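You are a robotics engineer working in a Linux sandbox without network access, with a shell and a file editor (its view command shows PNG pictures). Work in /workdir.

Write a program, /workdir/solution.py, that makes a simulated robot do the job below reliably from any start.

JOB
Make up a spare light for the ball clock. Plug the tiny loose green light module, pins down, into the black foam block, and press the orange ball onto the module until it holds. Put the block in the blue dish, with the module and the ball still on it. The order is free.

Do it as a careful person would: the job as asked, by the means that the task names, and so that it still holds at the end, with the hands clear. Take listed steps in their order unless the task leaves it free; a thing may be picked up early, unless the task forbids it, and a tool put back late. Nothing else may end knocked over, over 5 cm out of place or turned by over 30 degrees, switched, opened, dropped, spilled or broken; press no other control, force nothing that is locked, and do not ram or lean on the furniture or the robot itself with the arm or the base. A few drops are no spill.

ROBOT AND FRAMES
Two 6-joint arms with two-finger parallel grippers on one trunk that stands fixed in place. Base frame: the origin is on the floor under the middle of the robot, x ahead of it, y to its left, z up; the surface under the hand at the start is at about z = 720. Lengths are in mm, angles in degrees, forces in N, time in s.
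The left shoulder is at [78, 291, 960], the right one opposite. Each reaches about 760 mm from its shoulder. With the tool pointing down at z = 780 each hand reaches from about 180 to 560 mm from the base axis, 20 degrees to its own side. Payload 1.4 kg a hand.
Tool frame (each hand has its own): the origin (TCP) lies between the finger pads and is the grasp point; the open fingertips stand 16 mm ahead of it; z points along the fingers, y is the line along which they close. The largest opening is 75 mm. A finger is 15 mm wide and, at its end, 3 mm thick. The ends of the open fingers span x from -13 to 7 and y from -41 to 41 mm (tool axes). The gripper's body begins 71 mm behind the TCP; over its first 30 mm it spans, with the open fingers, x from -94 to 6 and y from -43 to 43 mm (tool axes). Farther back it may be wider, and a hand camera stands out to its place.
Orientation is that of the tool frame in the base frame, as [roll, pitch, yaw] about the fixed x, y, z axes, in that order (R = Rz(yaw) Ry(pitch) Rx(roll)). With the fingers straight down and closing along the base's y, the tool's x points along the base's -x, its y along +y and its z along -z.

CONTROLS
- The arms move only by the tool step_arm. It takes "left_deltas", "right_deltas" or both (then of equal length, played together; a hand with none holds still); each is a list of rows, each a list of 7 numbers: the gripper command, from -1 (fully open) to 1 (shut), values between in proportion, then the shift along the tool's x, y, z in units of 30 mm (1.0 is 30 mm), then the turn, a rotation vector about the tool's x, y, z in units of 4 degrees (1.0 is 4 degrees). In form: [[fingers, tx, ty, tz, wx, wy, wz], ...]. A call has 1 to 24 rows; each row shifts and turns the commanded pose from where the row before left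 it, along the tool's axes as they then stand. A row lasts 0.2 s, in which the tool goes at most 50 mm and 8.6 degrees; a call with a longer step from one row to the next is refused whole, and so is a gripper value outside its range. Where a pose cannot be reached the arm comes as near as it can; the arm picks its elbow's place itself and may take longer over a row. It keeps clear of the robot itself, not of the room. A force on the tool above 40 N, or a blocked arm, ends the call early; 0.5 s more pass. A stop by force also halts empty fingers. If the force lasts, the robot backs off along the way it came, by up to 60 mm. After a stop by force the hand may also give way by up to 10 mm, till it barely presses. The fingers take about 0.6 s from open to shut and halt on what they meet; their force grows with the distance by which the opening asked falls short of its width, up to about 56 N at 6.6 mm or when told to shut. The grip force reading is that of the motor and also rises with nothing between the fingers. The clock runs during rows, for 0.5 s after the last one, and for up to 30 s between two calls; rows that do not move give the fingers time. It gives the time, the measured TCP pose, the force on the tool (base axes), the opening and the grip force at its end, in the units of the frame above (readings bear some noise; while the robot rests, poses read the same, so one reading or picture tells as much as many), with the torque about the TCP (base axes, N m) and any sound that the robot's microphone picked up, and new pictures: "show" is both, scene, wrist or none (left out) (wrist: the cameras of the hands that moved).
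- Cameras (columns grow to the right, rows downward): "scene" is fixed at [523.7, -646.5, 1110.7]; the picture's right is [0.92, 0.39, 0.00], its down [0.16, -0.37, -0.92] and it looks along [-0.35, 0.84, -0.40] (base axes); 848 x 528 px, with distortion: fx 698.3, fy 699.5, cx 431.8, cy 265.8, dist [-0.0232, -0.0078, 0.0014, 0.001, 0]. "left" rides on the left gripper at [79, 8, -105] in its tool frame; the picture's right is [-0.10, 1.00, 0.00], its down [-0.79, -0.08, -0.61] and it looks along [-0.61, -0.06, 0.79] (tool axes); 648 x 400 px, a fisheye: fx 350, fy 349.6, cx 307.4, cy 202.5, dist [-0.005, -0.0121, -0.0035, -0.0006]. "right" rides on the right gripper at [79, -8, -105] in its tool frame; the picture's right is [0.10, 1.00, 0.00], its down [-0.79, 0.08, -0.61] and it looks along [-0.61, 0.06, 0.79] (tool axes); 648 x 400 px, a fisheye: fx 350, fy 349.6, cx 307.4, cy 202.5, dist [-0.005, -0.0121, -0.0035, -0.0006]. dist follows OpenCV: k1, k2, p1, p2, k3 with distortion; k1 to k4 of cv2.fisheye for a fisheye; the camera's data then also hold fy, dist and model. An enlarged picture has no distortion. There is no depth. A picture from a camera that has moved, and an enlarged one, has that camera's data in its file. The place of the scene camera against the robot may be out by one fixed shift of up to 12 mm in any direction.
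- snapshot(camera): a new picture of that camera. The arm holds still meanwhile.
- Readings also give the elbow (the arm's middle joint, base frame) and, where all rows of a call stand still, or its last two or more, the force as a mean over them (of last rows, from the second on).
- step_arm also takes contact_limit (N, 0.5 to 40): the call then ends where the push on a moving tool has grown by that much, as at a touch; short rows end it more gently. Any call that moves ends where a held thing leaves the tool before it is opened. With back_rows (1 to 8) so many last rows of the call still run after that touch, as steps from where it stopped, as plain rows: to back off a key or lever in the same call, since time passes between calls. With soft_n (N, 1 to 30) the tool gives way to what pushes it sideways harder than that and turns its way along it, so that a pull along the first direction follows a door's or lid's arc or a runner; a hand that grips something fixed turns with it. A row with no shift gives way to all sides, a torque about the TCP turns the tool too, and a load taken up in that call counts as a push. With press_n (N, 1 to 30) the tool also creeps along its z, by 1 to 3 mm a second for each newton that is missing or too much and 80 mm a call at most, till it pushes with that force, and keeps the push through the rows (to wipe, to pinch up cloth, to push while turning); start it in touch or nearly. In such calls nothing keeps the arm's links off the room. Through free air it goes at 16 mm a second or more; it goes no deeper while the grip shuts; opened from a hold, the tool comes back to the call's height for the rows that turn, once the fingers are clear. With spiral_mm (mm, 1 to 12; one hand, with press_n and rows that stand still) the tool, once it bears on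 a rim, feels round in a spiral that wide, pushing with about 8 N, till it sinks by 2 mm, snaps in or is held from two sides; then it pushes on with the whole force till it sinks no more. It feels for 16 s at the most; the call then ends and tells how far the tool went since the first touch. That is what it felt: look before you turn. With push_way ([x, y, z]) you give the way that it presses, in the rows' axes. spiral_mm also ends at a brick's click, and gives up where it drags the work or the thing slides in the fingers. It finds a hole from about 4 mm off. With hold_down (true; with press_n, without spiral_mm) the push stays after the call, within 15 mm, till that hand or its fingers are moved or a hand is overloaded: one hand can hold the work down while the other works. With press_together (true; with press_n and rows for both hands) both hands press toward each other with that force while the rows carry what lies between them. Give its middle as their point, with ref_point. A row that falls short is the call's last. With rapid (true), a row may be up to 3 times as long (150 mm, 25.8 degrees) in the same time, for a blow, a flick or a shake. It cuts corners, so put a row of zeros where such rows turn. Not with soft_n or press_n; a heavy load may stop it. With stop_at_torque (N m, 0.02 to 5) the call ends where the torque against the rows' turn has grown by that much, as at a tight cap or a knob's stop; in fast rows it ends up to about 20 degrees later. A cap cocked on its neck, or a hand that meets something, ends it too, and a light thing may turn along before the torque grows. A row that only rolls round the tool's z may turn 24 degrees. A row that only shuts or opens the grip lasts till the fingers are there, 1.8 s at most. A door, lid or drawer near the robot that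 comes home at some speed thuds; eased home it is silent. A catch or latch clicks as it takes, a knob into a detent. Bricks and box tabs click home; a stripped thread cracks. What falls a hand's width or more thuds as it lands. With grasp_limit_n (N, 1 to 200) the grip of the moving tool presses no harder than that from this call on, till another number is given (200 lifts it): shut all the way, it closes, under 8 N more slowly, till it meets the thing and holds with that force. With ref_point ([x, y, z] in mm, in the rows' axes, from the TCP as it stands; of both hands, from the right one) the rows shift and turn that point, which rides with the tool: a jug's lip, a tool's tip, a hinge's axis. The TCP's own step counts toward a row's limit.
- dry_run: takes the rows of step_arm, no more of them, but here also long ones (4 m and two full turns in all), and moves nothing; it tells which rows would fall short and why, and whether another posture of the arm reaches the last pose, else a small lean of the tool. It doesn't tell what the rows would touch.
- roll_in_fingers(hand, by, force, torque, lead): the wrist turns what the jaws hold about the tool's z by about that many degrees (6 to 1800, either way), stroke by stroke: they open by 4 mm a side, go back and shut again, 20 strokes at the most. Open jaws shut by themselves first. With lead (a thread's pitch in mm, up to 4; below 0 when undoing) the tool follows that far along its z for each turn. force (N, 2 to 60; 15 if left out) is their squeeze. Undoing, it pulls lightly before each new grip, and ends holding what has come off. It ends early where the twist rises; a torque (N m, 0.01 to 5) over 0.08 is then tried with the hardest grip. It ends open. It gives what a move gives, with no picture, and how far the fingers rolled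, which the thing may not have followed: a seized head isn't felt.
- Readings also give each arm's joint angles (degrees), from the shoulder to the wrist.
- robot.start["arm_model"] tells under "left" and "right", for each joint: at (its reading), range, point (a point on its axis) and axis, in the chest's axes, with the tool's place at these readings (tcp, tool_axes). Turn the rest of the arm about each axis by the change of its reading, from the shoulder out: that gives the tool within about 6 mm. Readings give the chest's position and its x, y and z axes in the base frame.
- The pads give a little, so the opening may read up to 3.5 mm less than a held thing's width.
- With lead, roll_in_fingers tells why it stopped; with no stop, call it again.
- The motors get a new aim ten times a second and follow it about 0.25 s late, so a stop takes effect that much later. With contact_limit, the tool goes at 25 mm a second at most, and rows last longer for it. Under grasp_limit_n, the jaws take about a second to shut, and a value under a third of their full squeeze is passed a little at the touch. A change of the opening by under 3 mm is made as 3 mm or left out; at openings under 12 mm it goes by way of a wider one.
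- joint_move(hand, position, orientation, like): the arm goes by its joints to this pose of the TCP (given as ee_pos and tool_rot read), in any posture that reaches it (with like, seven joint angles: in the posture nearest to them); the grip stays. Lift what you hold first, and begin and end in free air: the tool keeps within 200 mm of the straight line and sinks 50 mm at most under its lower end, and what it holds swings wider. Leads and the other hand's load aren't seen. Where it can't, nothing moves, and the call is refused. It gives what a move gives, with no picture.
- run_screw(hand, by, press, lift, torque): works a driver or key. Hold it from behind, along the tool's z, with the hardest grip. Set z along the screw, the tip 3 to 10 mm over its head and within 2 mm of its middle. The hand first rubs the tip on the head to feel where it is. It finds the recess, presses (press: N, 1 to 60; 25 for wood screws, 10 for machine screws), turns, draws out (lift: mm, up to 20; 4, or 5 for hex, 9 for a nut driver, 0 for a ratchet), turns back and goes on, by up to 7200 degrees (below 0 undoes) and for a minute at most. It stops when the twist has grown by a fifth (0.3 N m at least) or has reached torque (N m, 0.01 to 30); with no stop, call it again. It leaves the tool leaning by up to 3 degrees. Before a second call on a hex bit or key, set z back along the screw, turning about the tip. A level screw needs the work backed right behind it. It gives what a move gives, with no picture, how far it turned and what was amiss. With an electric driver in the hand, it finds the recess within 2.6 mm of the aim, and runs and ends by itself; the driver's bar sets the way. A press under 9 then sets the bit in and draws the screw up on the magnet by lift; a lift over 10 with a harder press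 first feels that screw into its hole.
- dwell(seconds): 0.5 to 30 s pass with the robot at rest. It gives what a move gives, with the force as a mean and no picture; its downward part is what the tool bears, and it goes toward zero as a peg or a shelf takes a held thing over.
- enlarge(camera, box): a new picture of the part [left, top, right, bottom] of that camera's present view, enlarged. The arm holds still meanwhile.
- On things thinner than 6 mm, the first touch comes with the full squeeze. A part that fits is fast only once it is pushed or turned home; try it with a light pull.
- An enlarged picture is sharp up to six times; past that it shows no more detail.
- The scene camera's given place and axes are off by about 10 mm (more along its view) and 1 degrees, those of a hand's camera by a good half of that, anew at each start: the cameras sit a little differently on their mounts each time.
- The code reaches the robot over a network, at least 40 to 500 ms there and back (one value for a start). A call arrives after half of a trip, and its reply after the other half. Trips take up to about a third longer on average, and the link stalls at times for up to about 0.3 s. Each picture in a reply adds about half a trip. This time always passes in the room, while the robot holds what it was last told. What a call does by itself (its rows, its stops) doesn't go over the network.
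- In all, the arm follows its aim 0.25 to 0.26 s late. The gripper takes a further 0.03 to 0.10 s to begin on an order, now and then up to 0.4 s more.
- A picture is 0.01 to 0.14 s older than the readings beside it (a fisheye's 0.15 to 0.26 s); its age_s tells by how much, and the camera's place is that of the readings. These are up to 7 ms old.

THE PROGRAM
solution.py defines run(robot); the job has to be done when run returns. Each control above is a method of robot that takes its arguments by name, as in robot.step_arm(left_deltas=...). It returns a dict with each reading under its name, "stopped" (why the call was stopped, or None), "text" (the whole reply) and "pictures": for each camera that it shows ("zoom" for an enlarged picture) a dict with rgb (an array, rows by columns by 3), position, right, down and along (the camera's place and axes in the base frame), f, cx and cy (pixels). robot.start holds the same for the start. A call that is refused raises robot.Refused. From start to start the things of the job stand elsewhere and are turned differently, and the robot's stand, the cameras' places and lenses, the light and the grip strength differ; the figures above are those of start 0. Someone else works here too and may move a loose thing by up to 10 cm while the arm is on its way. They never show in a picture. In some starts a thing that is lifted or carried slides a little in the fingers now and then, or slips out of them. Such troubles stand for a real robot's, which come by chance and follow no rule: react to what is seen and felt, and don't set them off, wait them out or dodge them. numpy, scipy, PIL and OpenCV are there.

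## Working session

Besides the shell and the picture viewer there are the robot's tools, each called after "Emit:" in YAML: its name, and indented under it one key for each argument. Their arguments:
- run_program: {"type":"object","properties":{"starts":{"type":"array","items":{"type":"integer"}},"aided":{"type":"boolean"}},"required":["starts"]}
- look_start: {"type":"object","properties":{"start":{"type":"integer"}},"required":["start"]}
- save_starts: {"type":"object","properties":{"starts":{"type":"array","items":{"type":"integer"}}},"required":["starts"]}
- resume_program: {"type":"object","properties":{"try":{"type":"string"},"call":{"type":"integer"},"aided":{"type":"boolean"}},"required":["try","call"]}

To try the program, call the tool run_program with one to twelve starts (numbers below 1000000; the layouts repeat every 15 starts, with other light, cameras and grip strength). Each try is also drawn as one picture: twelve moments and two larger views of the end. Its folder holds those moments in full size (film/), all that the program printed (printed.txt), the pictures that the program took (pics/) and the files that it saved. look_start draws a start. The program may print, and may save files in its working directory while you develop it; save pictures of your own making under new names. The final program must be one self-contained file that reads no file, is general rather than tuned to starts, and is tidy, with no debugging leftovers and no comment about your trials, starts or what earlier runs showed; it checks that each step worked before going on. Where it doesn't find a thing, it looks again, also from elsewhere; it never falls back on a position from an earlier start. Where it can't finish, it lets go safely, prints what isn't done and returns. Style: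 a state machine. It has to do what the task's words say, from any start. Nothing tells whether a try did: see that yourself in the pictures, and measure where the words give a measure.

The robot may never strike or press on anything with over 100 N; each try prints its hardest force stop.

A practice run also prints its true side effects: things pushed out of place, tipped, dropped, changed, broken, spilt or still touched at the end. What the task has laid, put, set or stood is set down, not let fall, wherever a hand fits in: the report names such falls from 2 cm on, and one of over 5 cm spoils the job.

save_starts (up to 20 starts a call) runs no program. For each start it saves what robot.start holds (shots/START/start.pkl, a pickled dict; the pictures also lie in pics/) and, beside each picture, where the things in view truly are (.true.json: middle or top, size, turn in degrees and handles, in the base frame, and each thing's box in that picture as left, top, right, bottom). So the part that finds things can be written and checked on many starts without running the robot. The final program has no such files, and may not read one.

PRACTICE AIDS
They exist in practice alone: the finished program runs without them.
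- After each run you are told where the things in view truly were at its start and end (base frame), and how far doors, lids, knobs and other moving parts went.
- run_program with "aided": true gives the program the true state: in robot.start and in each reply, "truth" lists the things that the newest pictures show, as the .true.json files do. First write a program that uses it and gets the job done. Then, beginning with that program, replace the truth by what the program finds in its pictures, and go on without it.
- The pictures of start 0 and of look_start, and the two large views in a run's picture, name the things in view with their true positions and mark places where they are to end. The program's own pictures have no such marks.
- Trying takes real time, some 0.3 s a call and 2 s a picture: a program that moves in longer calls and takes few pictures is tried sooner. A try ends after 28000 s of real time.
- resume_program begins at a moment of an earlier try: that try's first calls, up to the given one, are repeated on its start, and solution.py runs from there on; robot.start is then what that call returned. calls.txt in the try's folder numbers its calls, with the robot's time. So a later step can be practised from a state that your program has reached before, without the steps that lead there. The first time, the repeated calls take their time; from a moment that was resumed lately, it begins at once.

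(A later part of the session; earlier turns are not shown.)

Emit:
run_program:
  starts: [436,437,438,439,440,441,442,443,444,445,446,447]

```text
start 436: the program ran to its end; ended at 235 s after 354 calls; force stops 0; side effects: none; picture: runs/083_start436/film.png
truly, at the start (base frame, mm): black foam block middle [475.0, 58.0, 724.0], turned -63.0 degrees; light module from the foam block middle [339.0, 164.0, 724.0], turned 78.0 degrees; blue dish middle [329.0, -182.0, 731.0], turned -127.0 degrees; ping pong ball middle [530.0, -40.0, 740.0], turned -90.0 degrees; tester contact slider middle [547.0, 279.0, 745.0], slid to -0.0 (shut 0.0, open 12.0); cell tester middle [565.0, 310.0, 733.0], turned -90.0 degrees; green carrier board middle [595.0, -355.0, 757.0], turned -86.0 degrees; alkaline cell middle [518.0, 440.0, 729.0], turned -90.0 degrees
truly, at the end (base frame, mm): black foam block middle [329.0, -182.0, 726.0], turned -99.0 degrees; light module from the foam block middle [329.0, -182.0, 734.0], turned 81.0 degrees; blue dish middle [329.0, -182.0, 731.0], turned -127.0 degrees; ping pong ball middle [329.0, -182.0, 753.0], turned -95.0 degrees; alkaline cell middle [518.0, 440.0, 729.0], turned -90.0 degrees; tester contact slider middle [547.0, 279.0, 745.0], slid to -0.0 (shut 0.0, open 12.0); alkaline cell middle [538.0, 440.0, 729.0], turned -90.0 degrees; cell tester middle [565.0, 310.0, 733.0], turned -90.0 degrees; green carrier board middle [595.0, -355.0, 757.0], turned -86.0 degrees; small cell tray middle [550.0, 440.0, 726.0], turned -90.0 degrees; rechargeable cell middle [558.0, 440.0, 729.0], turned -90.0 degrees; rechargeable cell middle [578.0, 440.0, 729.0], turned -90.0 degrees
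truly, parts that move: tester contact slider slides from 0 (shut) to 12 (open) mm: -0 at the start, -0 to -0 on the way, -0 at the end
The spare light stands in the dish.

start 437: the program ran to its end; ended at 241 s after 302 calls; force stops 0; side effects: none; picture: runs/083_start437/film.png
truly, at the start (base frame, mm): black foam block middle [430.0, 14.0, 724.0], turned 63.0 degrees; light module from the foam block middle [372.0, 194.0, 724.0], turned 170.0 degrees; blue dish middle [243.0, -95.0, 731.0], turned 16.0 degrees; ping pong ball middle [480.0, -90.0, 740.0], turned -90.0 degrees; tester contact slider middle [497.0, 228.0, 745.0], slid to -0.0 (shut 0.0, open 12.0); cell tester middle [515.0, 260.0, 733.0], turned -90.0 degrees; alkaline cell middle [468.0, 390.0, 729.0], turned -90.0 degrees; alkaline cell middle [488.0, 390.0, 729.0], turned -90.0 degrees; offcut tin middle [635.0, -295.0, 761.0], turned -84.0 degrees; small cell tray middle [500.0, 390.0, 726.0], turned -90.0 degrees; rechargeable cell middle [508.0, 390.0, 729.0], turned -90.0 degrees; green carrier board middle [545.0, -405.0, 757.0], turned -86.0 degrees; rechargeable cell middle [528.0, 390.0, 729.0], turned -90.0 degrees; blue jumper wire middle [702.0, -59.0, 753.0]; white jumper wire middle [705.0, -63.0, 756.0]; yellow jumper wire middle [701.0, -56.0, 749.0]
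truly, at the end (base frame, mm): black foam block middle [243.0, -95.0, 726.0], turned 59.0 degrees; light module from the foam block middle [243.0, -95.0, 734.0], turned 59.0 degrees; blue dish middle [243.0, -95.0, 731.0], turned 16.0 degrees; ping pong ball middle [243.0, -95.0, 753.0], turned -67.0 degrees; alkaline cell middle [468.0, 390.0, 729.0], turned -90.0 degrees; alkaline cell middle [488.0, 390.0, 729.0], turned -90.0 degrees; tester contact slider middle [497.0, 228.0, 745.0], slid to -0.0 (shut 0.0, open 12.0); small cell tray middle [500.0, 390.0, 726.0], turned -90.0 degrees; rechargeable cell middle [508.0, 390.0, 729.0], turned -90.0 degrees; cell tester middle [515.0, 260.0, 733.0], turned -90.0 degrees; rechargeable cell middle [528.0, 390.0, 729.0], turned -90.0 degrees; sponge middle [500.0, 505.0, 736.0]; green carrier board middle [545.0, -405.0, 757.0], turned -86.0 degrees; offcut tin middle [635.0, -295.0, 761.0], turned -84.0 degrees; red flat cell tub middle [480.0, 605.0, 745.0], turned -90.0 degrees
truly, parts that move: tester contact slider slides from 0 (shut) to 12 (open) mm: -0 at the start, -0 to -0 on the way, -0 at the end; third right parts cabinet drawer slides from 0 (shut) to 125 (open) mm: 0 at the start, 0 to 0 on the way, 0 at the end; bottom right parts cabinet drawer slides from 0 (shut) to 125 (open) mm: 0 at the start, 0 to 0 on the way, 0 at the end
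The spare light stands in the dish.

start 438: the program ran to its end; ended at 298 s after 361 calls; force stops 0; side effects: none; picture: runs/083_start438/film.png
truly, at the start (base frame, mm): black foam block middle [461.0, -111.0, 724.0], turned -136.0 degrees; light module from the foam block middle [327.0, 45.0, 724.0], turned 171.0 degrees; blue dish middle [245.0, -114.0, 731.0], turned -172.0 degrees; ping pong ball middle [530.0, -90.0, 740.0], turned -90.0 degrees; tester contact slider middle [547.0, 228.0, 745.0], slid to -0.0 (shut 0.0, open 12.0); cell tester middle [565.0, 260.0, 733.0], turned -90.0 degrees; green carrier board middle [595.0, -405.0, 757.0], turned -86.0 degrees; offcut tin middle [685.0, -295.0, 761.0], turned -84.0 degrees; alkaline cell middle [518.0, 390.0, 729.0], turned -90.0 degrees; alkaline cell middle [538.0, 390.0, 729.0], turned -90.0 degrees; small cell tray middle [550.0, 390.0, 726.0], turned -90.0 degrees; rechargeable cell middle [558.0, 390.0, 729.0], turned -90.0 degrees
truly, at the end (base frame, mm): black foam block middle [244.0, -114.0, 726.0], turned -116.0 degrees; light module from the foam block middle [244.0, -114.0, 734.0], turned -115.0 degrees; blue dish middle [245.0, -114.0, 731.0], turned -172.0 degrees; ping pong ball middle [244.0, -114.0, 753.0], turned -69.0 degrees; alkaline cell middle [518.0, 390.0, 729.0], turned -90.0 degrees; alkaline cell middle [538.0, 390.0, 729.0], turned -90.0 degrees; tester contact slider middle [547.0, 228.0, 745.0], slid to -0.0 (shut 0.0, open 12.0); small cell tray middle [550.0, 390.0, 726.0], turned -90.0 degrees; rechargeable cell middle [558.0, 390.0, 729.0], turned -90.0 degrees; cell tester middle [565.0, 260.0, 733.0], turned -90.0 degrees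; rechargeable cell middle [578.0, 390.0, 729.0], turned -90.0 degrees; sponge middle [550.0, 505.0, 736.0]; green carrier board middle [595.0, -405.0, 757.0], turned -86.0 degrees
truly, parts that move: tester contact slider slides from 0 (shut) to 12 (open) mm: -0 at the start, -0 to -0 on the way, -0 at the end
BRING_PART: stopped in row 7 (right hand): the held thing left the tool; the commanded pose is now the measured one
The spare light stands in the dish.

start 439: the program ran to its end; ended at 223 s after 318 calls; force stops 0; side effects: none; picture: runs/083_start439/film.png
truly, at the start (base frame, mm): black foam block middle [473.0, 59.0, 724.0], turned 124.0 degrees; light module from the foam block middle [363.0, 260.0, 724.0], turned 121.0 degrees; blue dish middle [320.0, -106.0, 731.0], turned -98.0 degrees; ping pong ball middle [480.0, -40.0, 740.0], turned -90.0 degrees; tester contact slider middle [497.0, 278.0, 745.0], slid to -0.0 (shut 0.0, open 12.0); cell tester middle [515.0, 310.0, 733.0], turned -90.0 degrees; green carrier board middle [545.0, -355.0, 757.0], turned -86.0 degrees; offcut tin middle [635.0, -245.0, 761.0], turned -84.0 degrees; alkaline cell middle [468.0, 440.0, 729.0], turned -90.0 degrees; alkaline cell middle [488.0, 440.0, 729.0], turned -90.0 degrees; small cell tray middle [500.0, 440.0, 726.0], turned -90.0 degrees; rechargeable cell middle [508.0, 440.0, 729.0], turned -90.0 degrees; rechargeable cell middle [528.0, 440.0, 729.0], turned -90.0 degrees; white jumper wire middle [705.0, -13.0, 756.0]; blue jumper wire middle [702.0, -9.0, 753.0]; yellow jumper wire middle [701.0, -6.0, 749.0]
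truly, at the end (base frame, mm): black foam block middle [319.0, -108.0, 726.0], turned 99.0 degrees; light module from the foam block middle [319.0, -108.0, 734.0], turned 99.0 degrees; blue dish middle [320.0, -106.0, 731.0], turned -98.0 degrees; ping pong ball middle [319.0, -108.0, 753.0], turned -85.0 degrees; tester contact slider middle [497.0, 278.0, 745.0], slid to -0.0 (shut 0.0, open 12.0); alkaline cell middle [468.0, 440.0, 729.0], turned -90.0 degrees; alkaline cell middle [488.0, 440.0, 729.0], turned -90.0 degrees; cell tester middle [515.0, 310.0, 733.0], turned -90.0 degrees; small cell tray middle [500.0, 440.0, 726.0], turned -90.0 degrees; green carrier board middle [545.0, -355.0, 757.0], turned -86.0 degrees; rechargeable cell middle [508.0, 440.0, 729.0], turned -90.0 degrees; rechargeable cell middle [528.0, 440.0, 729.0], turned -90.0 degrees; offcut tin middle [635.0, -245.0, 761.0], turned -84.0 degrees; sponge middle [500.0, 555.0, 736.0]
truly, parts that move: tester contact slider slides from 0 (shut) to 12 (open) mm: -0 at the start, -0 to -0 on the way, -0 at the end; third right parts cabinet drawer slides from 0 (shut) to 125 (open) mm: 0 at the start, 0 to 0 on the way, 0 at the end; bottom right parts cabinet drawer slides from 0 (shut) to 125 (open) mm: 0 at the start, 0 to 0 on the way, 0 at the end
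The spare light stands in the dish.

start 440: the program ran to its end; ended at 391 s after 370 calls; force stops 0; side effects: none; picture: runs/083_start440/film.png
truly, at the start (base frame, mm): black foam block middle [508.0, 105.0, 724.0], turned 102.0 degrees; light module from the foam block middle [395.0, 76.0, 724.0], turned -48.0 degrees; blue dish middle [457.0, -146.0, 731.0], turned 121.0 degrees; ping pong ball middle [580.0, -40.0, 740.0], turned -90.0 degrees; alkaline cell middle [568.0, 440.0, 729.0], turned -90.0 degrees; alkaline cell middle [588.0, 440.0, 729.0], turned -90.0 degrees; small cell tray middle [600.0, 440.0, 726.0], turned -90.0 degrees; rechargeable cell middle [608.0, 440.0, 729.0], turned -90.0 degrees; sponge middle [600.0, 555.0, 736.0]
truly, at the end (base frame, mm): black foam block middle [458.0, -147.0, 726.0], turned 50.0 degrees; light module from the foam block middle [458.0, -147.0, 734.0], turned -131.0 degrees; blue dish middle [457.0, -146.0, 731.0], turned 121.0 degrees; ping pong ball middle [458.0, -147.0, 753.0], turned -98.0 degrees; alkaline cell middle [568.0, 440.0, 729.0], turned -90.0 degrees; tester contact slider middle [597.0, 279.0, 745.0], slid to -0.0 (shut 0.0, open 12.0); alkaline cell middle [588.0, 440.0, 729.0], turned -90.0 degrees
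truly, parts that move: tester contact slider slides from 0 (shut) to 12 (open) mm: -0 at the start, -0 to -0 on the way, -0 at the end; black binding post turns from 0 (shut) to 270 (open) degrees: -0 at the start, -0 to -0 on the way, -0 at the end
The spare light stands in the dish.

start 441: the program ran to its end; ended at 255 s after 387 calls; force stops 0; side effects: none; picture: runs/083_start441/film.png
truly, at the start (base frame, mm): black foam block middle [473.0, 29.0, 724.0], turned -87.0 degrees; light module from the foam block middle [364.0, 250.0, 724.0], turned -90.0 degrees; blue dish middle [326.0, -244.0, 731.0], turned -180.0 degrees; ping pong ball middle [530.0, -40.0, 740.0], turned -90.0 degrees; tester contact slider middle [547.0, 279.0, 745.0], slid to -0.0 (shut 0.0, open 12.0); cell tester middle [565.0, 310.0, 733.0], turned -90.0 degrees; green carrier board middle [595.0, -355.0, 757.0], turned -86.0 degrees
truly, at the end (base frame, mm): black foam block middle [326.0, -243.0, 726.0], turned -130.0 degrees; light module from the foam block middle [326.0, -243.0, 734.0], turned -130.0 degrees; blue dish middle [326.0, -244.0, 731.0], turned -180.0 degrees; ping pong ball middle [326.0, -243.0, 753.0], turned -107.0 degrees; alkaline cell middle [518.0, 440.0, 729.0], turned -90.0 degrees; tester contact slider middle [547.0, 279.0, 745.0], slid to -0.0 (shut 0.0, open 12.0); alkaline cell middle [538.0, 440.0, 729.0], turned -90.0 degrees; green carrier board middle [595.0, -355.0, 757.0], turned -86.0 degrees; cell tester middle [565.0, 310.0, 733.0], turned -90.0 degrees; small cell tray middle [550.0, 440.0, 726.0], turned -90.0 degrees; rechargeable cell middle [558.0, 440.0, 729.0], turned -90.0 degrees; rechargeable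 cell middle [578.0, 440.0, 729.0], turned -90.0 degrees
truly, parts that move: tester contact slider slides from 0 (shut) to 12 (open) mm: -0 at the start, -0 to -0 on the way, -0 at the end
The spare light stands in the dish.

start 442: the program ran to its end; ended at 299 s after 376 calls; force stops 0; side effects: none; picture: runs/083_start442/film.png
truly, at the start (base frame, mm): black foam block middle [410.0, -49.0, 724.0], turned 163.0 degrees; light module from the foam block middle [316.0, 189.0, 724.0], turned -94.0 degrees; blue dish middle [284.0, -76.0, 731.0], turned -145.0 degrees; ping pong ball middle [480.0, -40.0, 740.0], turned -90.0 degrees; tester contact slider middle [497.0, 279.0, 745.0], slid to -0.0 (shut 0.0, open 12.0); green carrier board middle [545.0, -355.0, 757.0], turned -86.0 degrees; cell tester middle [515.0, 310.0, 733.0], turned -90.0 degrees; offcut tin middle [635.0, -245.0, 761.0], turned -84.0 degrees; alkaline cell middle [468.0, 440.0, 729.0], turned -90.0 degrees; alkaline cell middle [488.0, 440.0, 729.0], turned -90.0 degrees; small cell tray middle [500.0, 440.0, 726.0], turned -90.0 degrees; rechargeable cell middle [508.0, 440.0, 729.0], turned -90.0 degrees
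truly, at the end (base frame, mm): black foam block middle [286.0, -77.0, 726.0], turned 171.0 degrees; light module from the foam block middle [286.0, -77.0, 734.0], turned -9.0 degrees; blue dish middle [284.0, -76.0, 731.0], turned -145.0 degrees; ping pong ball middle [286.0, -77.0, 753.0], turned -76.0 degrees; tester contact slider middle [497.0, 279.0, 745.0], slid to -0.0 (shut 0.0, open 12.0); alkaline cell middle [468.0, 440.0, 729.0], turned -90.0 degrees; alkaline cell middle [488.0, 440.0, 729.0], turned -90.0 degrees; cell tester middle [515.0, 310.0, 733.0], turned -90.0 degrees; green carrier board middle [545.0, -355.0, 757.0], turned -86.0 degrees; small cell tray middle [500.0, 440.0, 726.0], turned -90.0 degrees; rechargeable cell middle [508.0, 440.0, 729.0], turned -90.0 degrees; rechargeable cell middle [528.0, 440.0, 729.0], turned -90.0 degrees; offcut tin middle [635.0, -245.0, 761.0], turned -84.0 degrees; sponge middle [500.0, 555.0, 736.0]
truly, parts that move: tester contact slider slides from 0 (shut) to 12 (open) mm: -0 at the start, -0 to -0 on the way, -0 at the end
The spare light stands in the dish.

start 443: the program ran to its end; ended at 254 s after 330 calls; force stops 0; side effects: none; picture: runs/083_start443/film.png
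truly, at the start (base frame, mm): black foam block middle [455.0, 63.0, 724.0], turned -36.0 degrees; light module from the foam block middle [388.0, 216.0, 724.0], turned -98.0 degrees; blue dish middle [429.0, -92.0, 731.0], turned -97.0 degrees; tester contact slider middle [547.0, 328.0, 745.0], slid to -0.0 (shut 0.0, open 12.0); ping pong ball middle [530.0, 10.0, 740.0], turned -90.0 degrees; cell tester middle [565.0, 360.0, 733.0], turned -90.0 degrees; green carrier board middle [595.0, -305.0, 757.0], turned -86.0 degrees; sleeve offcut middle [672.0, -190.0, 757.0], turned -98.0 degrees; alkaline cell middle [518.0, 490.0, 729.0], turned -90.0 degrees; offcut tin middle [685.0, -195.0, 761.0], turned -84.0 degrees; sleeve offcut middle [685.0, -195.0, 757.0], turned -84.0 degrees; alkaline cell middle [538.0, 490.0, 729.0], turned -90.0 degrees; small cell tray middle [550.0, 490.0, 726.0], turned -90.0 degrees; rechargeable cell middle [558.0, 490.0, 729.0], turned -90.0 degrees; rechargeable cell middle [578.0, 490.0, 729.0], turned -90.0 degrees
truly, at the end (base frame, mm): black foam block middle [430.0, -91.0, 726.0], turned -73.0 degrees; light module from the foam block middle [430.0, -91.0, 734.0], turned -73.0 degrees; blue dish middle [429.0, -92.0, 731.0], turned -97.0 degrees; ping pong ball middle [430.0, -91.0, 753.0], turned -126.0 degrees; tester contact slider middle [547.0, 328.0, 745.0], slid to -0.0 (shut 0.0, open 12.0); green carrier board middle [595.0, -305.0, 757.0], turned -86.0 degrees; alkaline cell middle [518.0, 490.0, 729.0], turned -90.0 degrees; cell tester middle [565.0, 360.0, 733.0], turned -90.0 degrees; alkaline cell middle [538.0, 490.0, 729.0], turned -90.0 degrees; small cell tray middle [550.0, 490.0, 726.0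], turned -90.0 degrees; sleeve offcut middle [672.0, -190.0, 757.0], turned -98.0 degrees; rechargeable cell middle [558.0, 490.0, 729.0], turned -90.0 degrees; offcut tin middle [685.0, -195.0, 761.0], turned -84.0 degrees; sleeve offcut middle [685.0, -195.0, 757.0], turned -84.0 degrees
truly, parts that move: tester contact slider slides from 0 (shut) to 12 (open) mm: -0 at the start, -0 to -0 on the way, -0 at the end
The spare light stands in the dish.

start 444: the program ran to its end; ended at 283 s after 332 calls; force stops 0; side effects: none; picture: runs/083_start444/film.png
truly, at the start (base frame, mm): black foam block middle [473.0, -2.0, 724.0], turned 37.0 degrees; light module from the foam block middle [336.0, 193.0, 724.0], turned -36.0 degrees; blue dish middle [372.0, -262.0, 731.0], turned 118.0 degrees; ping pong ball middle [530.0, -90.0, 740.0], turned -90.0 degrees; tester contact slider middle [547.0, 228.0, 745.0], slid to -0.0 (shut 0.0, open 12.0); cell tester middle [565.0, 260.0, 733.0], turned -90.0 degrees; green carrier board middle [595.0, -405.0, 757.0], turned -86.0 degrees; sleeve offcut middle [672.0, -290.0, 757.0], turned -98.0 degrees; offcut tin middle [685.0, -295.0, 761.0], turned -84.0 degrees; sleeve offcut middle [685.0, -295.0, 757.0], turned -84.0 degrees; sleeve offcut middle [698.0, -300.0, 757.0], turned -70.0 degrees; alkaline cell middle [518.0, 390.0, 729.0], turned -90.0 degrees; alkaline cell middle [538.0, 390.0, 729.0], turned -90.0 degrees; small cell tray middle [550.0, 390.0, 726.0], turned -90.0 degrees; rechargeable cell middle [558.0, 390.0, 729.0], turned -90.0 degrees
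truly, at the end (base frame, mm): black foam block middle [370.0, -262.0, 726.0], turned 9.0 degrees; light module from the foam block middle [370.0, -262.0, 734.0], turned -171.0 degrees; blue dish middle [372.0, -262.0, 731.0], turned 118.0 degrees; ping pong ball middle [370.0, -262.0, 753.0], turned -108.0 degrees; alkaline cell middle [518.0, 390.0, 729.0], turned -90.0 degrees; alkaline cell middle [538.0, 390.0, 729.0], turned -90.0 degrees; tester contact slider middle [547.0, 228.0, 745.0], slid to -0.0 (shut 0.0, open 12.0); small cell tray middle [550.0, 390.0, 726.0], turned -90.0 degrees; rechargeable cell middle [558.0, 390.0, 729.0], turned -90.0 degrees; cell tester middle [565.0, 260.0, 733.0], turned -90.0 degrees; rechargeable cell middle [578.0, 390.0, 729.0], turned -90.0 degrees; green carrier board middle [595.0, -405.0, 757.0], turned -86.0 degrees; sponge middle [550.0, 505.0, 736.0]
truly, parts that move: tester contact slider slides from 0 (shut) to 12 (open) mm: -0 at the start, -0 to -0 on the way, -0 at the end
The spare light stands in the dish.

start 445: the program ran to its end; ended at 482 s after 503 calls; force stops 0; side effects: none; picture: runs/083_start445/film.png
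truly, at the start (base frame, mm): black foam block middle [523.0, 127.0, 724.0], turned -55.0 degrees; light module from the foam block middle [389.0, 146.0, 724.0], turned -15.0 degrees; blue dish middle [362.0, 25.0, 731.0], turned 68.0 degrees; tester contact slider middle [597.0, 329.0, 745.0], slid to -0.0 (shut 0.0, open 12.0); ping pong ball middle [580.0, 10.0, 740.0], turned -90.0 degrees; cell tester middle [615.0, 360.0, 733.0], turned -90.0 degrees; alkaline cell middle [568.0, 490.0, 729.0], turned -90.0 degrees; alkaline cell middle [588.0, 490.0, 729.0], turned -90.0 degrees; small cell tray middle [600.0, 490.0, 726.0], turned -90.0 degrees; rechargeable cell middle [608.0, 490.0, 729.0], turned -90.0 degrees; rechargeable cell middle [628.0, 490.0, 729.0], turned -90.0 degrees; green carrier board middle [645.0, -305.0, 757.0], turned -86.0 degrees
truly, at the end (base frame, mm): black foam block middle [363.0, 29.0, 726.0], turned -59.0 degrees; light module from the foam block middle [363.0, 29.0, 734.0], turned -59.0 degrees; blue dish middle [362.0, 25.0, 731.0], turned 68.0 degrees; ping pong ball middle [363.0, 29.0, 753.0], turned -70.0 degrees; tester contact slider middle [597.0, 329.0, 745.0], slid to -0.0 (shut 0.0, open 12.0); green carrier board middle [645.0, -305.0, 757.0], turned -86.0 degrees; alkaline cell middle [568.0, 490.0, 729.0], turned -90.0 degrees
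truly, parts that move: tester contact slider slides from 0 (shut) to 12 (open) mm: -0 at the start, -0 to -0 on the way, -0 at the end
The spare light stands in the dish.

start 446: the program ran to its end; ended at 209 s after 282 calls; force stops 0; side effects: none; picture: runs/083_start446/film.png
truly, at the start (base frame, mm): black foam block middle [436.0, 113.0, 724.0], turned 2.0 degrees; light module from the foam block middle [337.0, 232.0, 724.0], turned -139.0 degrees; blue dish middle [374.0, -150.0, 731.0], turned 38.0 degrees; tester contact slider middle [497.0, 329.0, 745.0], slid to -0.0 (shut 0.0, open 12.0); ping pong ball middle [480.0, 10.0, 740.0], turned -90.0 degrees; cell tester middle [515.0, 360.0, 733.0], turned -90.0 degrees; alkaline cell middle [468.0, 490.0, 729.0], turned -90.0 degrees; alkaline cell middle [488.0, 490.0, 729.0], turned -90.0 degrees; small cell tray middle [500.0, 490.0, 726.0], turned -90.0 degrees; rechargeable cell middle [508.0, 490.0, 729.0], turned -90.0 degrees; rechargeable cell middle [528.0, 490.0, 729.0], turned -90.0 degrees; yellow jumper wire middle [701.0, 44.0, 749.0]; blue jumper wire middle [702.0, 41.0, 753.0]; white jumper wire middle [705.0, 37.0, 756.0]; teal jumper wire middle [714.0, 48.0, 755.0]; green carrier board middle [545.0, -305.0, 757.0], turned -86.0 degrees
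truly, at the end (base frame, mm): black foam block middle [384.0, -146.0, 726.0], turned -19.0 degrees; light module from the foam block middle [384.0, -146.0, 734.0], turned 161.0 degrees; blue dish middle [374.0, -150.0, 731.0], turned 38.0 degrees; ping pong ball middle [384.0, -146.0, 753.0], turned -104.0 degrees; tester contact slider middle [497.0, 329.0, 745.0], slid to -0.0 (shut 0.0, open 12.0); green carrier board middle [545.0, -305.0, 757.0], turned -86.0 degrees; alkaline cell middle [468.0, 490.0, 729.0], turned -90.0 degrees; cell tester middle [515.0, 360.0, 733.0], turned -90.0 degrees; alkaline cell middle [488.0, 490.0, 729.0], turned -90.0 degrees; small cell tray middle [500.0, 490.0, 726.0], turned -90.0 degrees; rechargeable cell middle [508.0, 490.0, 729.0], turned -90.0 degrees; rechargeable cell middle [528.0, 490.0, 729.0], turned -90.0 degrees; soldering iron middle [641.0, -415.0, 787.0], turned 0.0 degrees; sponge middle [500.0, 605.0, 736.0]
truly, parts that move: tester contact slider slides from 0 (shut) to 12 (open) mm: -0 at the start, -0 to -0 on the way, -0 at the end
The spare light stands in the dish.

start 447: the program ran to its end; ended at 405 s after 512 calls; force stops 0; side effects: none; picture: runs/083_start447/film.png
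truly, at the start (base frame, mm): black foam block middle [483.0, -21.0, 724.0], turned -161.0 degrees; light module from the foam block middle [284.0, 19.0, 724.0], turned -122.0 degrees; blue dish middle [366.0, -249.0, 731.0], turned 3.0 degrees; green carrier board middle [545.0, -405.0, 757.0], turned -86.0 degrees; offcut tin middle [635.0, -295.0, 761.0], turned -84.0 degrees; ping pong ball middle [480.0, -90.0, 740.0], turned -90.0 degrees; alkaline cell middle [468.0, 390.0, 729.0], turned -90.0 degrees; alkaline cell middle [488.0, 390.0, 729.0], turned -90.0 degrees; sponge middle [500.0, 505.0, 736.0]; soldering iron middle [640.0, -515.0, 787.0], turned 0.0 degrees; small cell tray middle [500.0, 390.0, 726.0], turned -90.0 degrees; rechargeable cell middle [508.0, 390.0, 729.0], turned -90.0 degrees; brass wool pot middle [665.0, -435.0, 763.0], turned -90.0 degrees; rechargeable cell middle [528.0, 390.0, 729.0], turned -90.0 degrees; red flat cell tub middle [480.0, 605.0, 745.0], turned -90.0 degrees; tester contact slider middle [497.0, 228.0, 745.0], slid to -0.0 (shut 0.0, open 12.0)
truly, at the end (base frame, mm): black foam block middle [365.0, -250.0, 726.0], turned 174.0 degrees; light module from the foam block middle [365.0, -250.0, 734.0], turned -6.0 degrees; blue dish middle [366.0, -249.0, 731.0], turned 3.0 degrees; ping pong ball middle [365.0, -250.0, 753.0], turned -107.0 degrees; alkaline cell middle [468.0, 390.0, 729.0], turned -90.0 degrees; alkaline cell middle [488.0, 390.0, 729.0], turned -90.0 degrees; tester contact slider middle [497.0, 228.0, 745.0], slid to -0.0 (shut 0.0, open 12.0); small cell tray middle [500.0, 390.0, 726.0], turned -90.0 degrees; rechargeable cell middle [508.0, 390.0, 729.0], turned -90.0 degrees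; cell tester middle [515.0, 260.0, 733.0], turned -90.0 degrees; rechargeable cell middle [528.0, 390.0, 729.0], turned -90.0 degrees; sponge middle [500.0, 505.0, 736.0]; green carrier board middle [545.0, -405.0, 757.0], turned -86.0 degrees; offcut tin middle [635.0, -295.0, 761.0], turned -84.0 degrees; red flat cell tub middle [480.0, 605.0, 745.0], turned -90.0 degrees
truly, parts that move: tester contact slider slides from 0 (shut) to 12 (open) mm: -0 at the start, -0 to -0 on the way, -0 at the end; top right parts cabinet drawer slides from 0 (shut) to 125 (open) mm: 0 at the start, 0 to 0 on the way, 0 at the end; top third parts cabinet drawer slides from 0 (shut) to 125 (open) mm: 0 at the start, 0 to 0 on the way, 0 at the end
BRING_PART: stopped in row 2 (left hand): the held thing left the tool; the commanded pose is now the measured one
BRING_PART: stopped in row 23 (left hand): the held thing left the tool; the commanded pose is now the measured one
The spare light stands in the dish.
```

View /workdir/runs/083_start447/film.png

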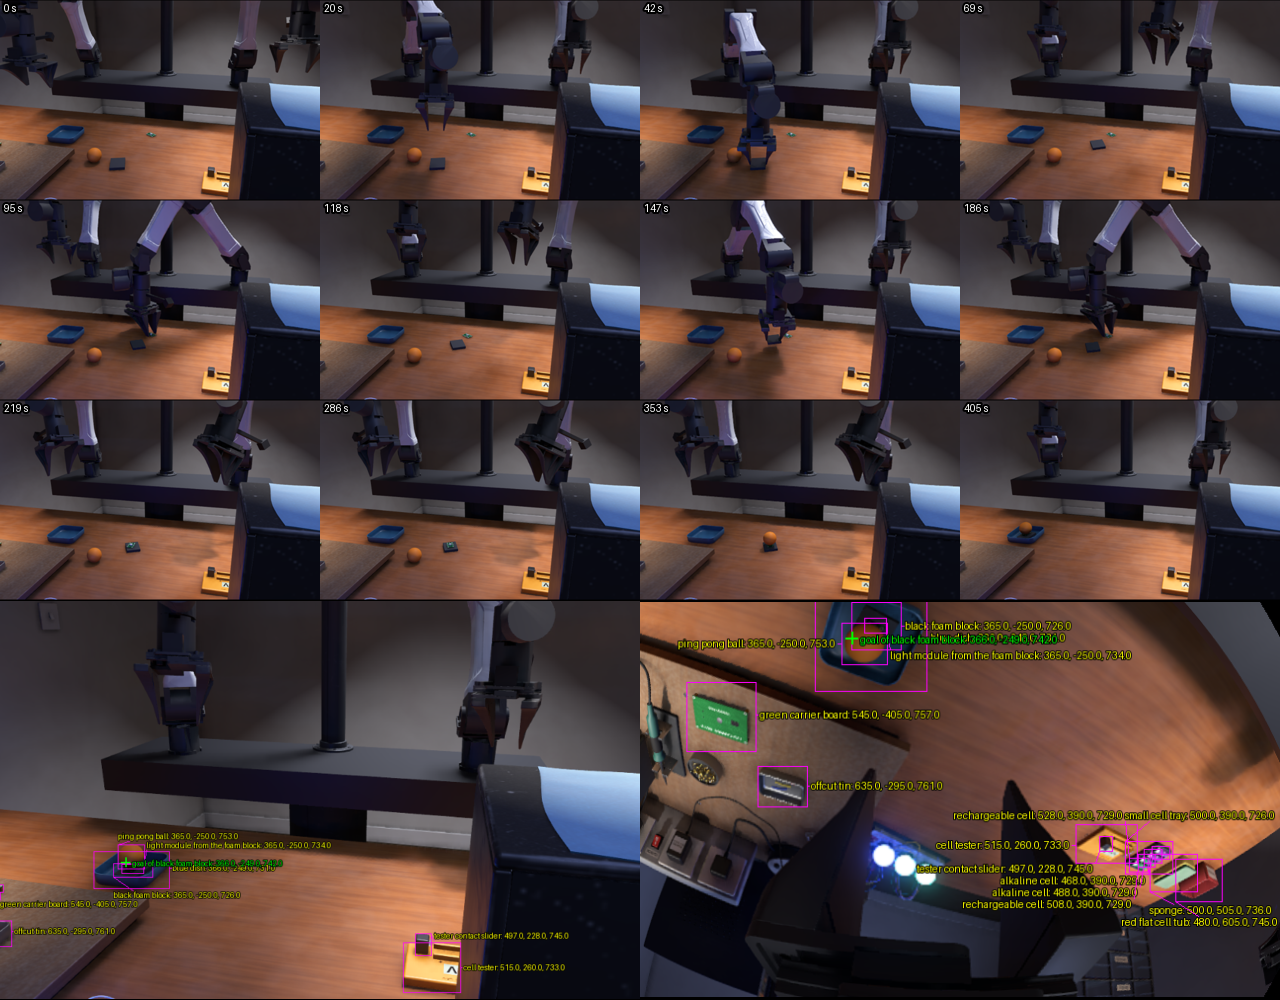

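View /workdir/runs/083_start438/film.png

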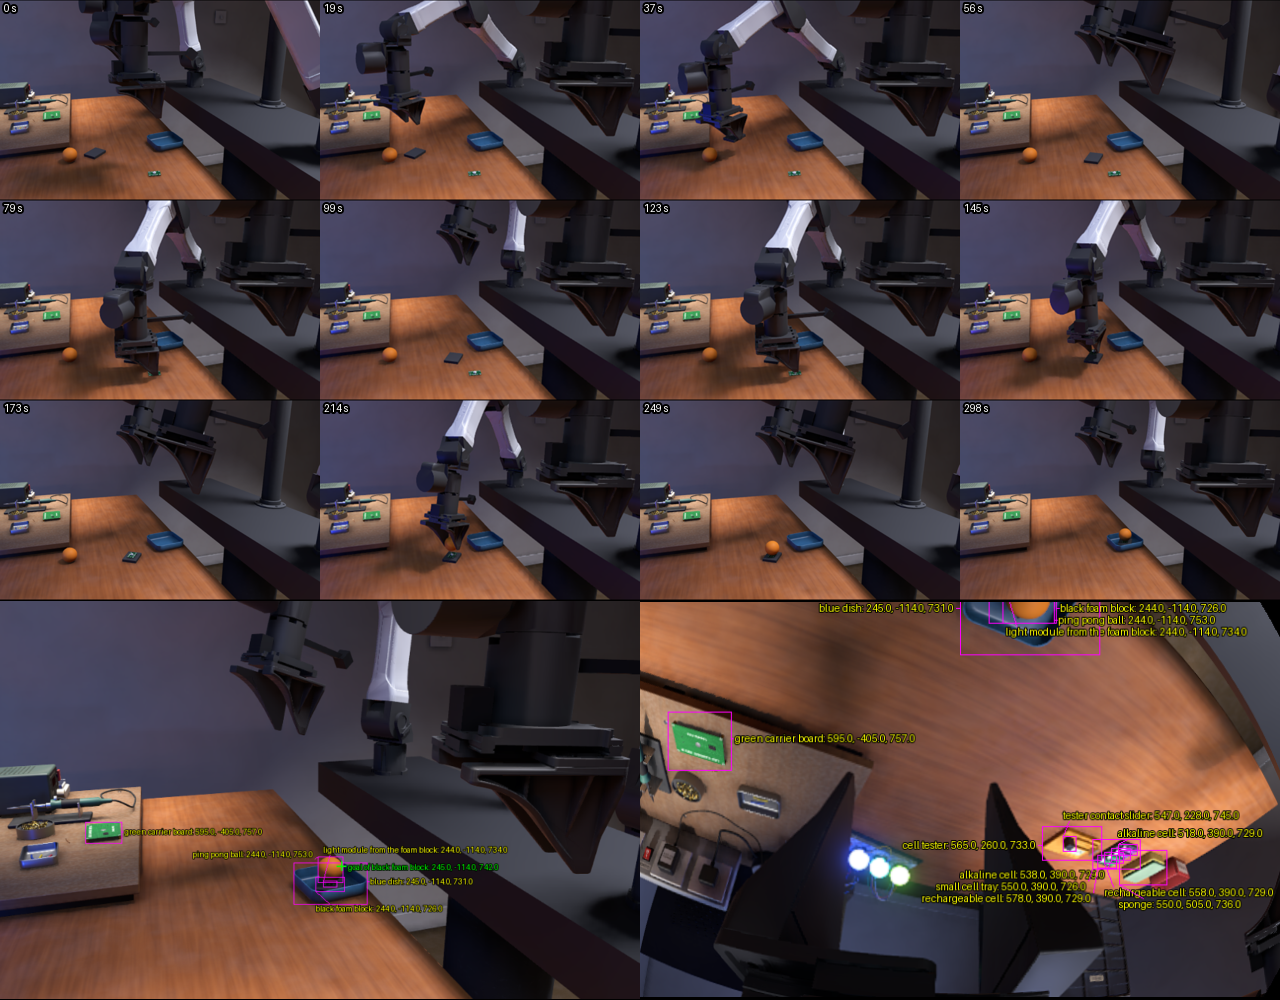

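```bash
cd /workdir && cmp solution.py runs/083_start447/solution.py && echo "tested file is the final one"; grep -l "Not done" runs/0{57,70,71,74,83}_*/printed.txt; grep -i -E "fell|fall" runs/083_*/printed.txt
```

```text
tested file is the final one
runs/071_start412/printed.txt
```

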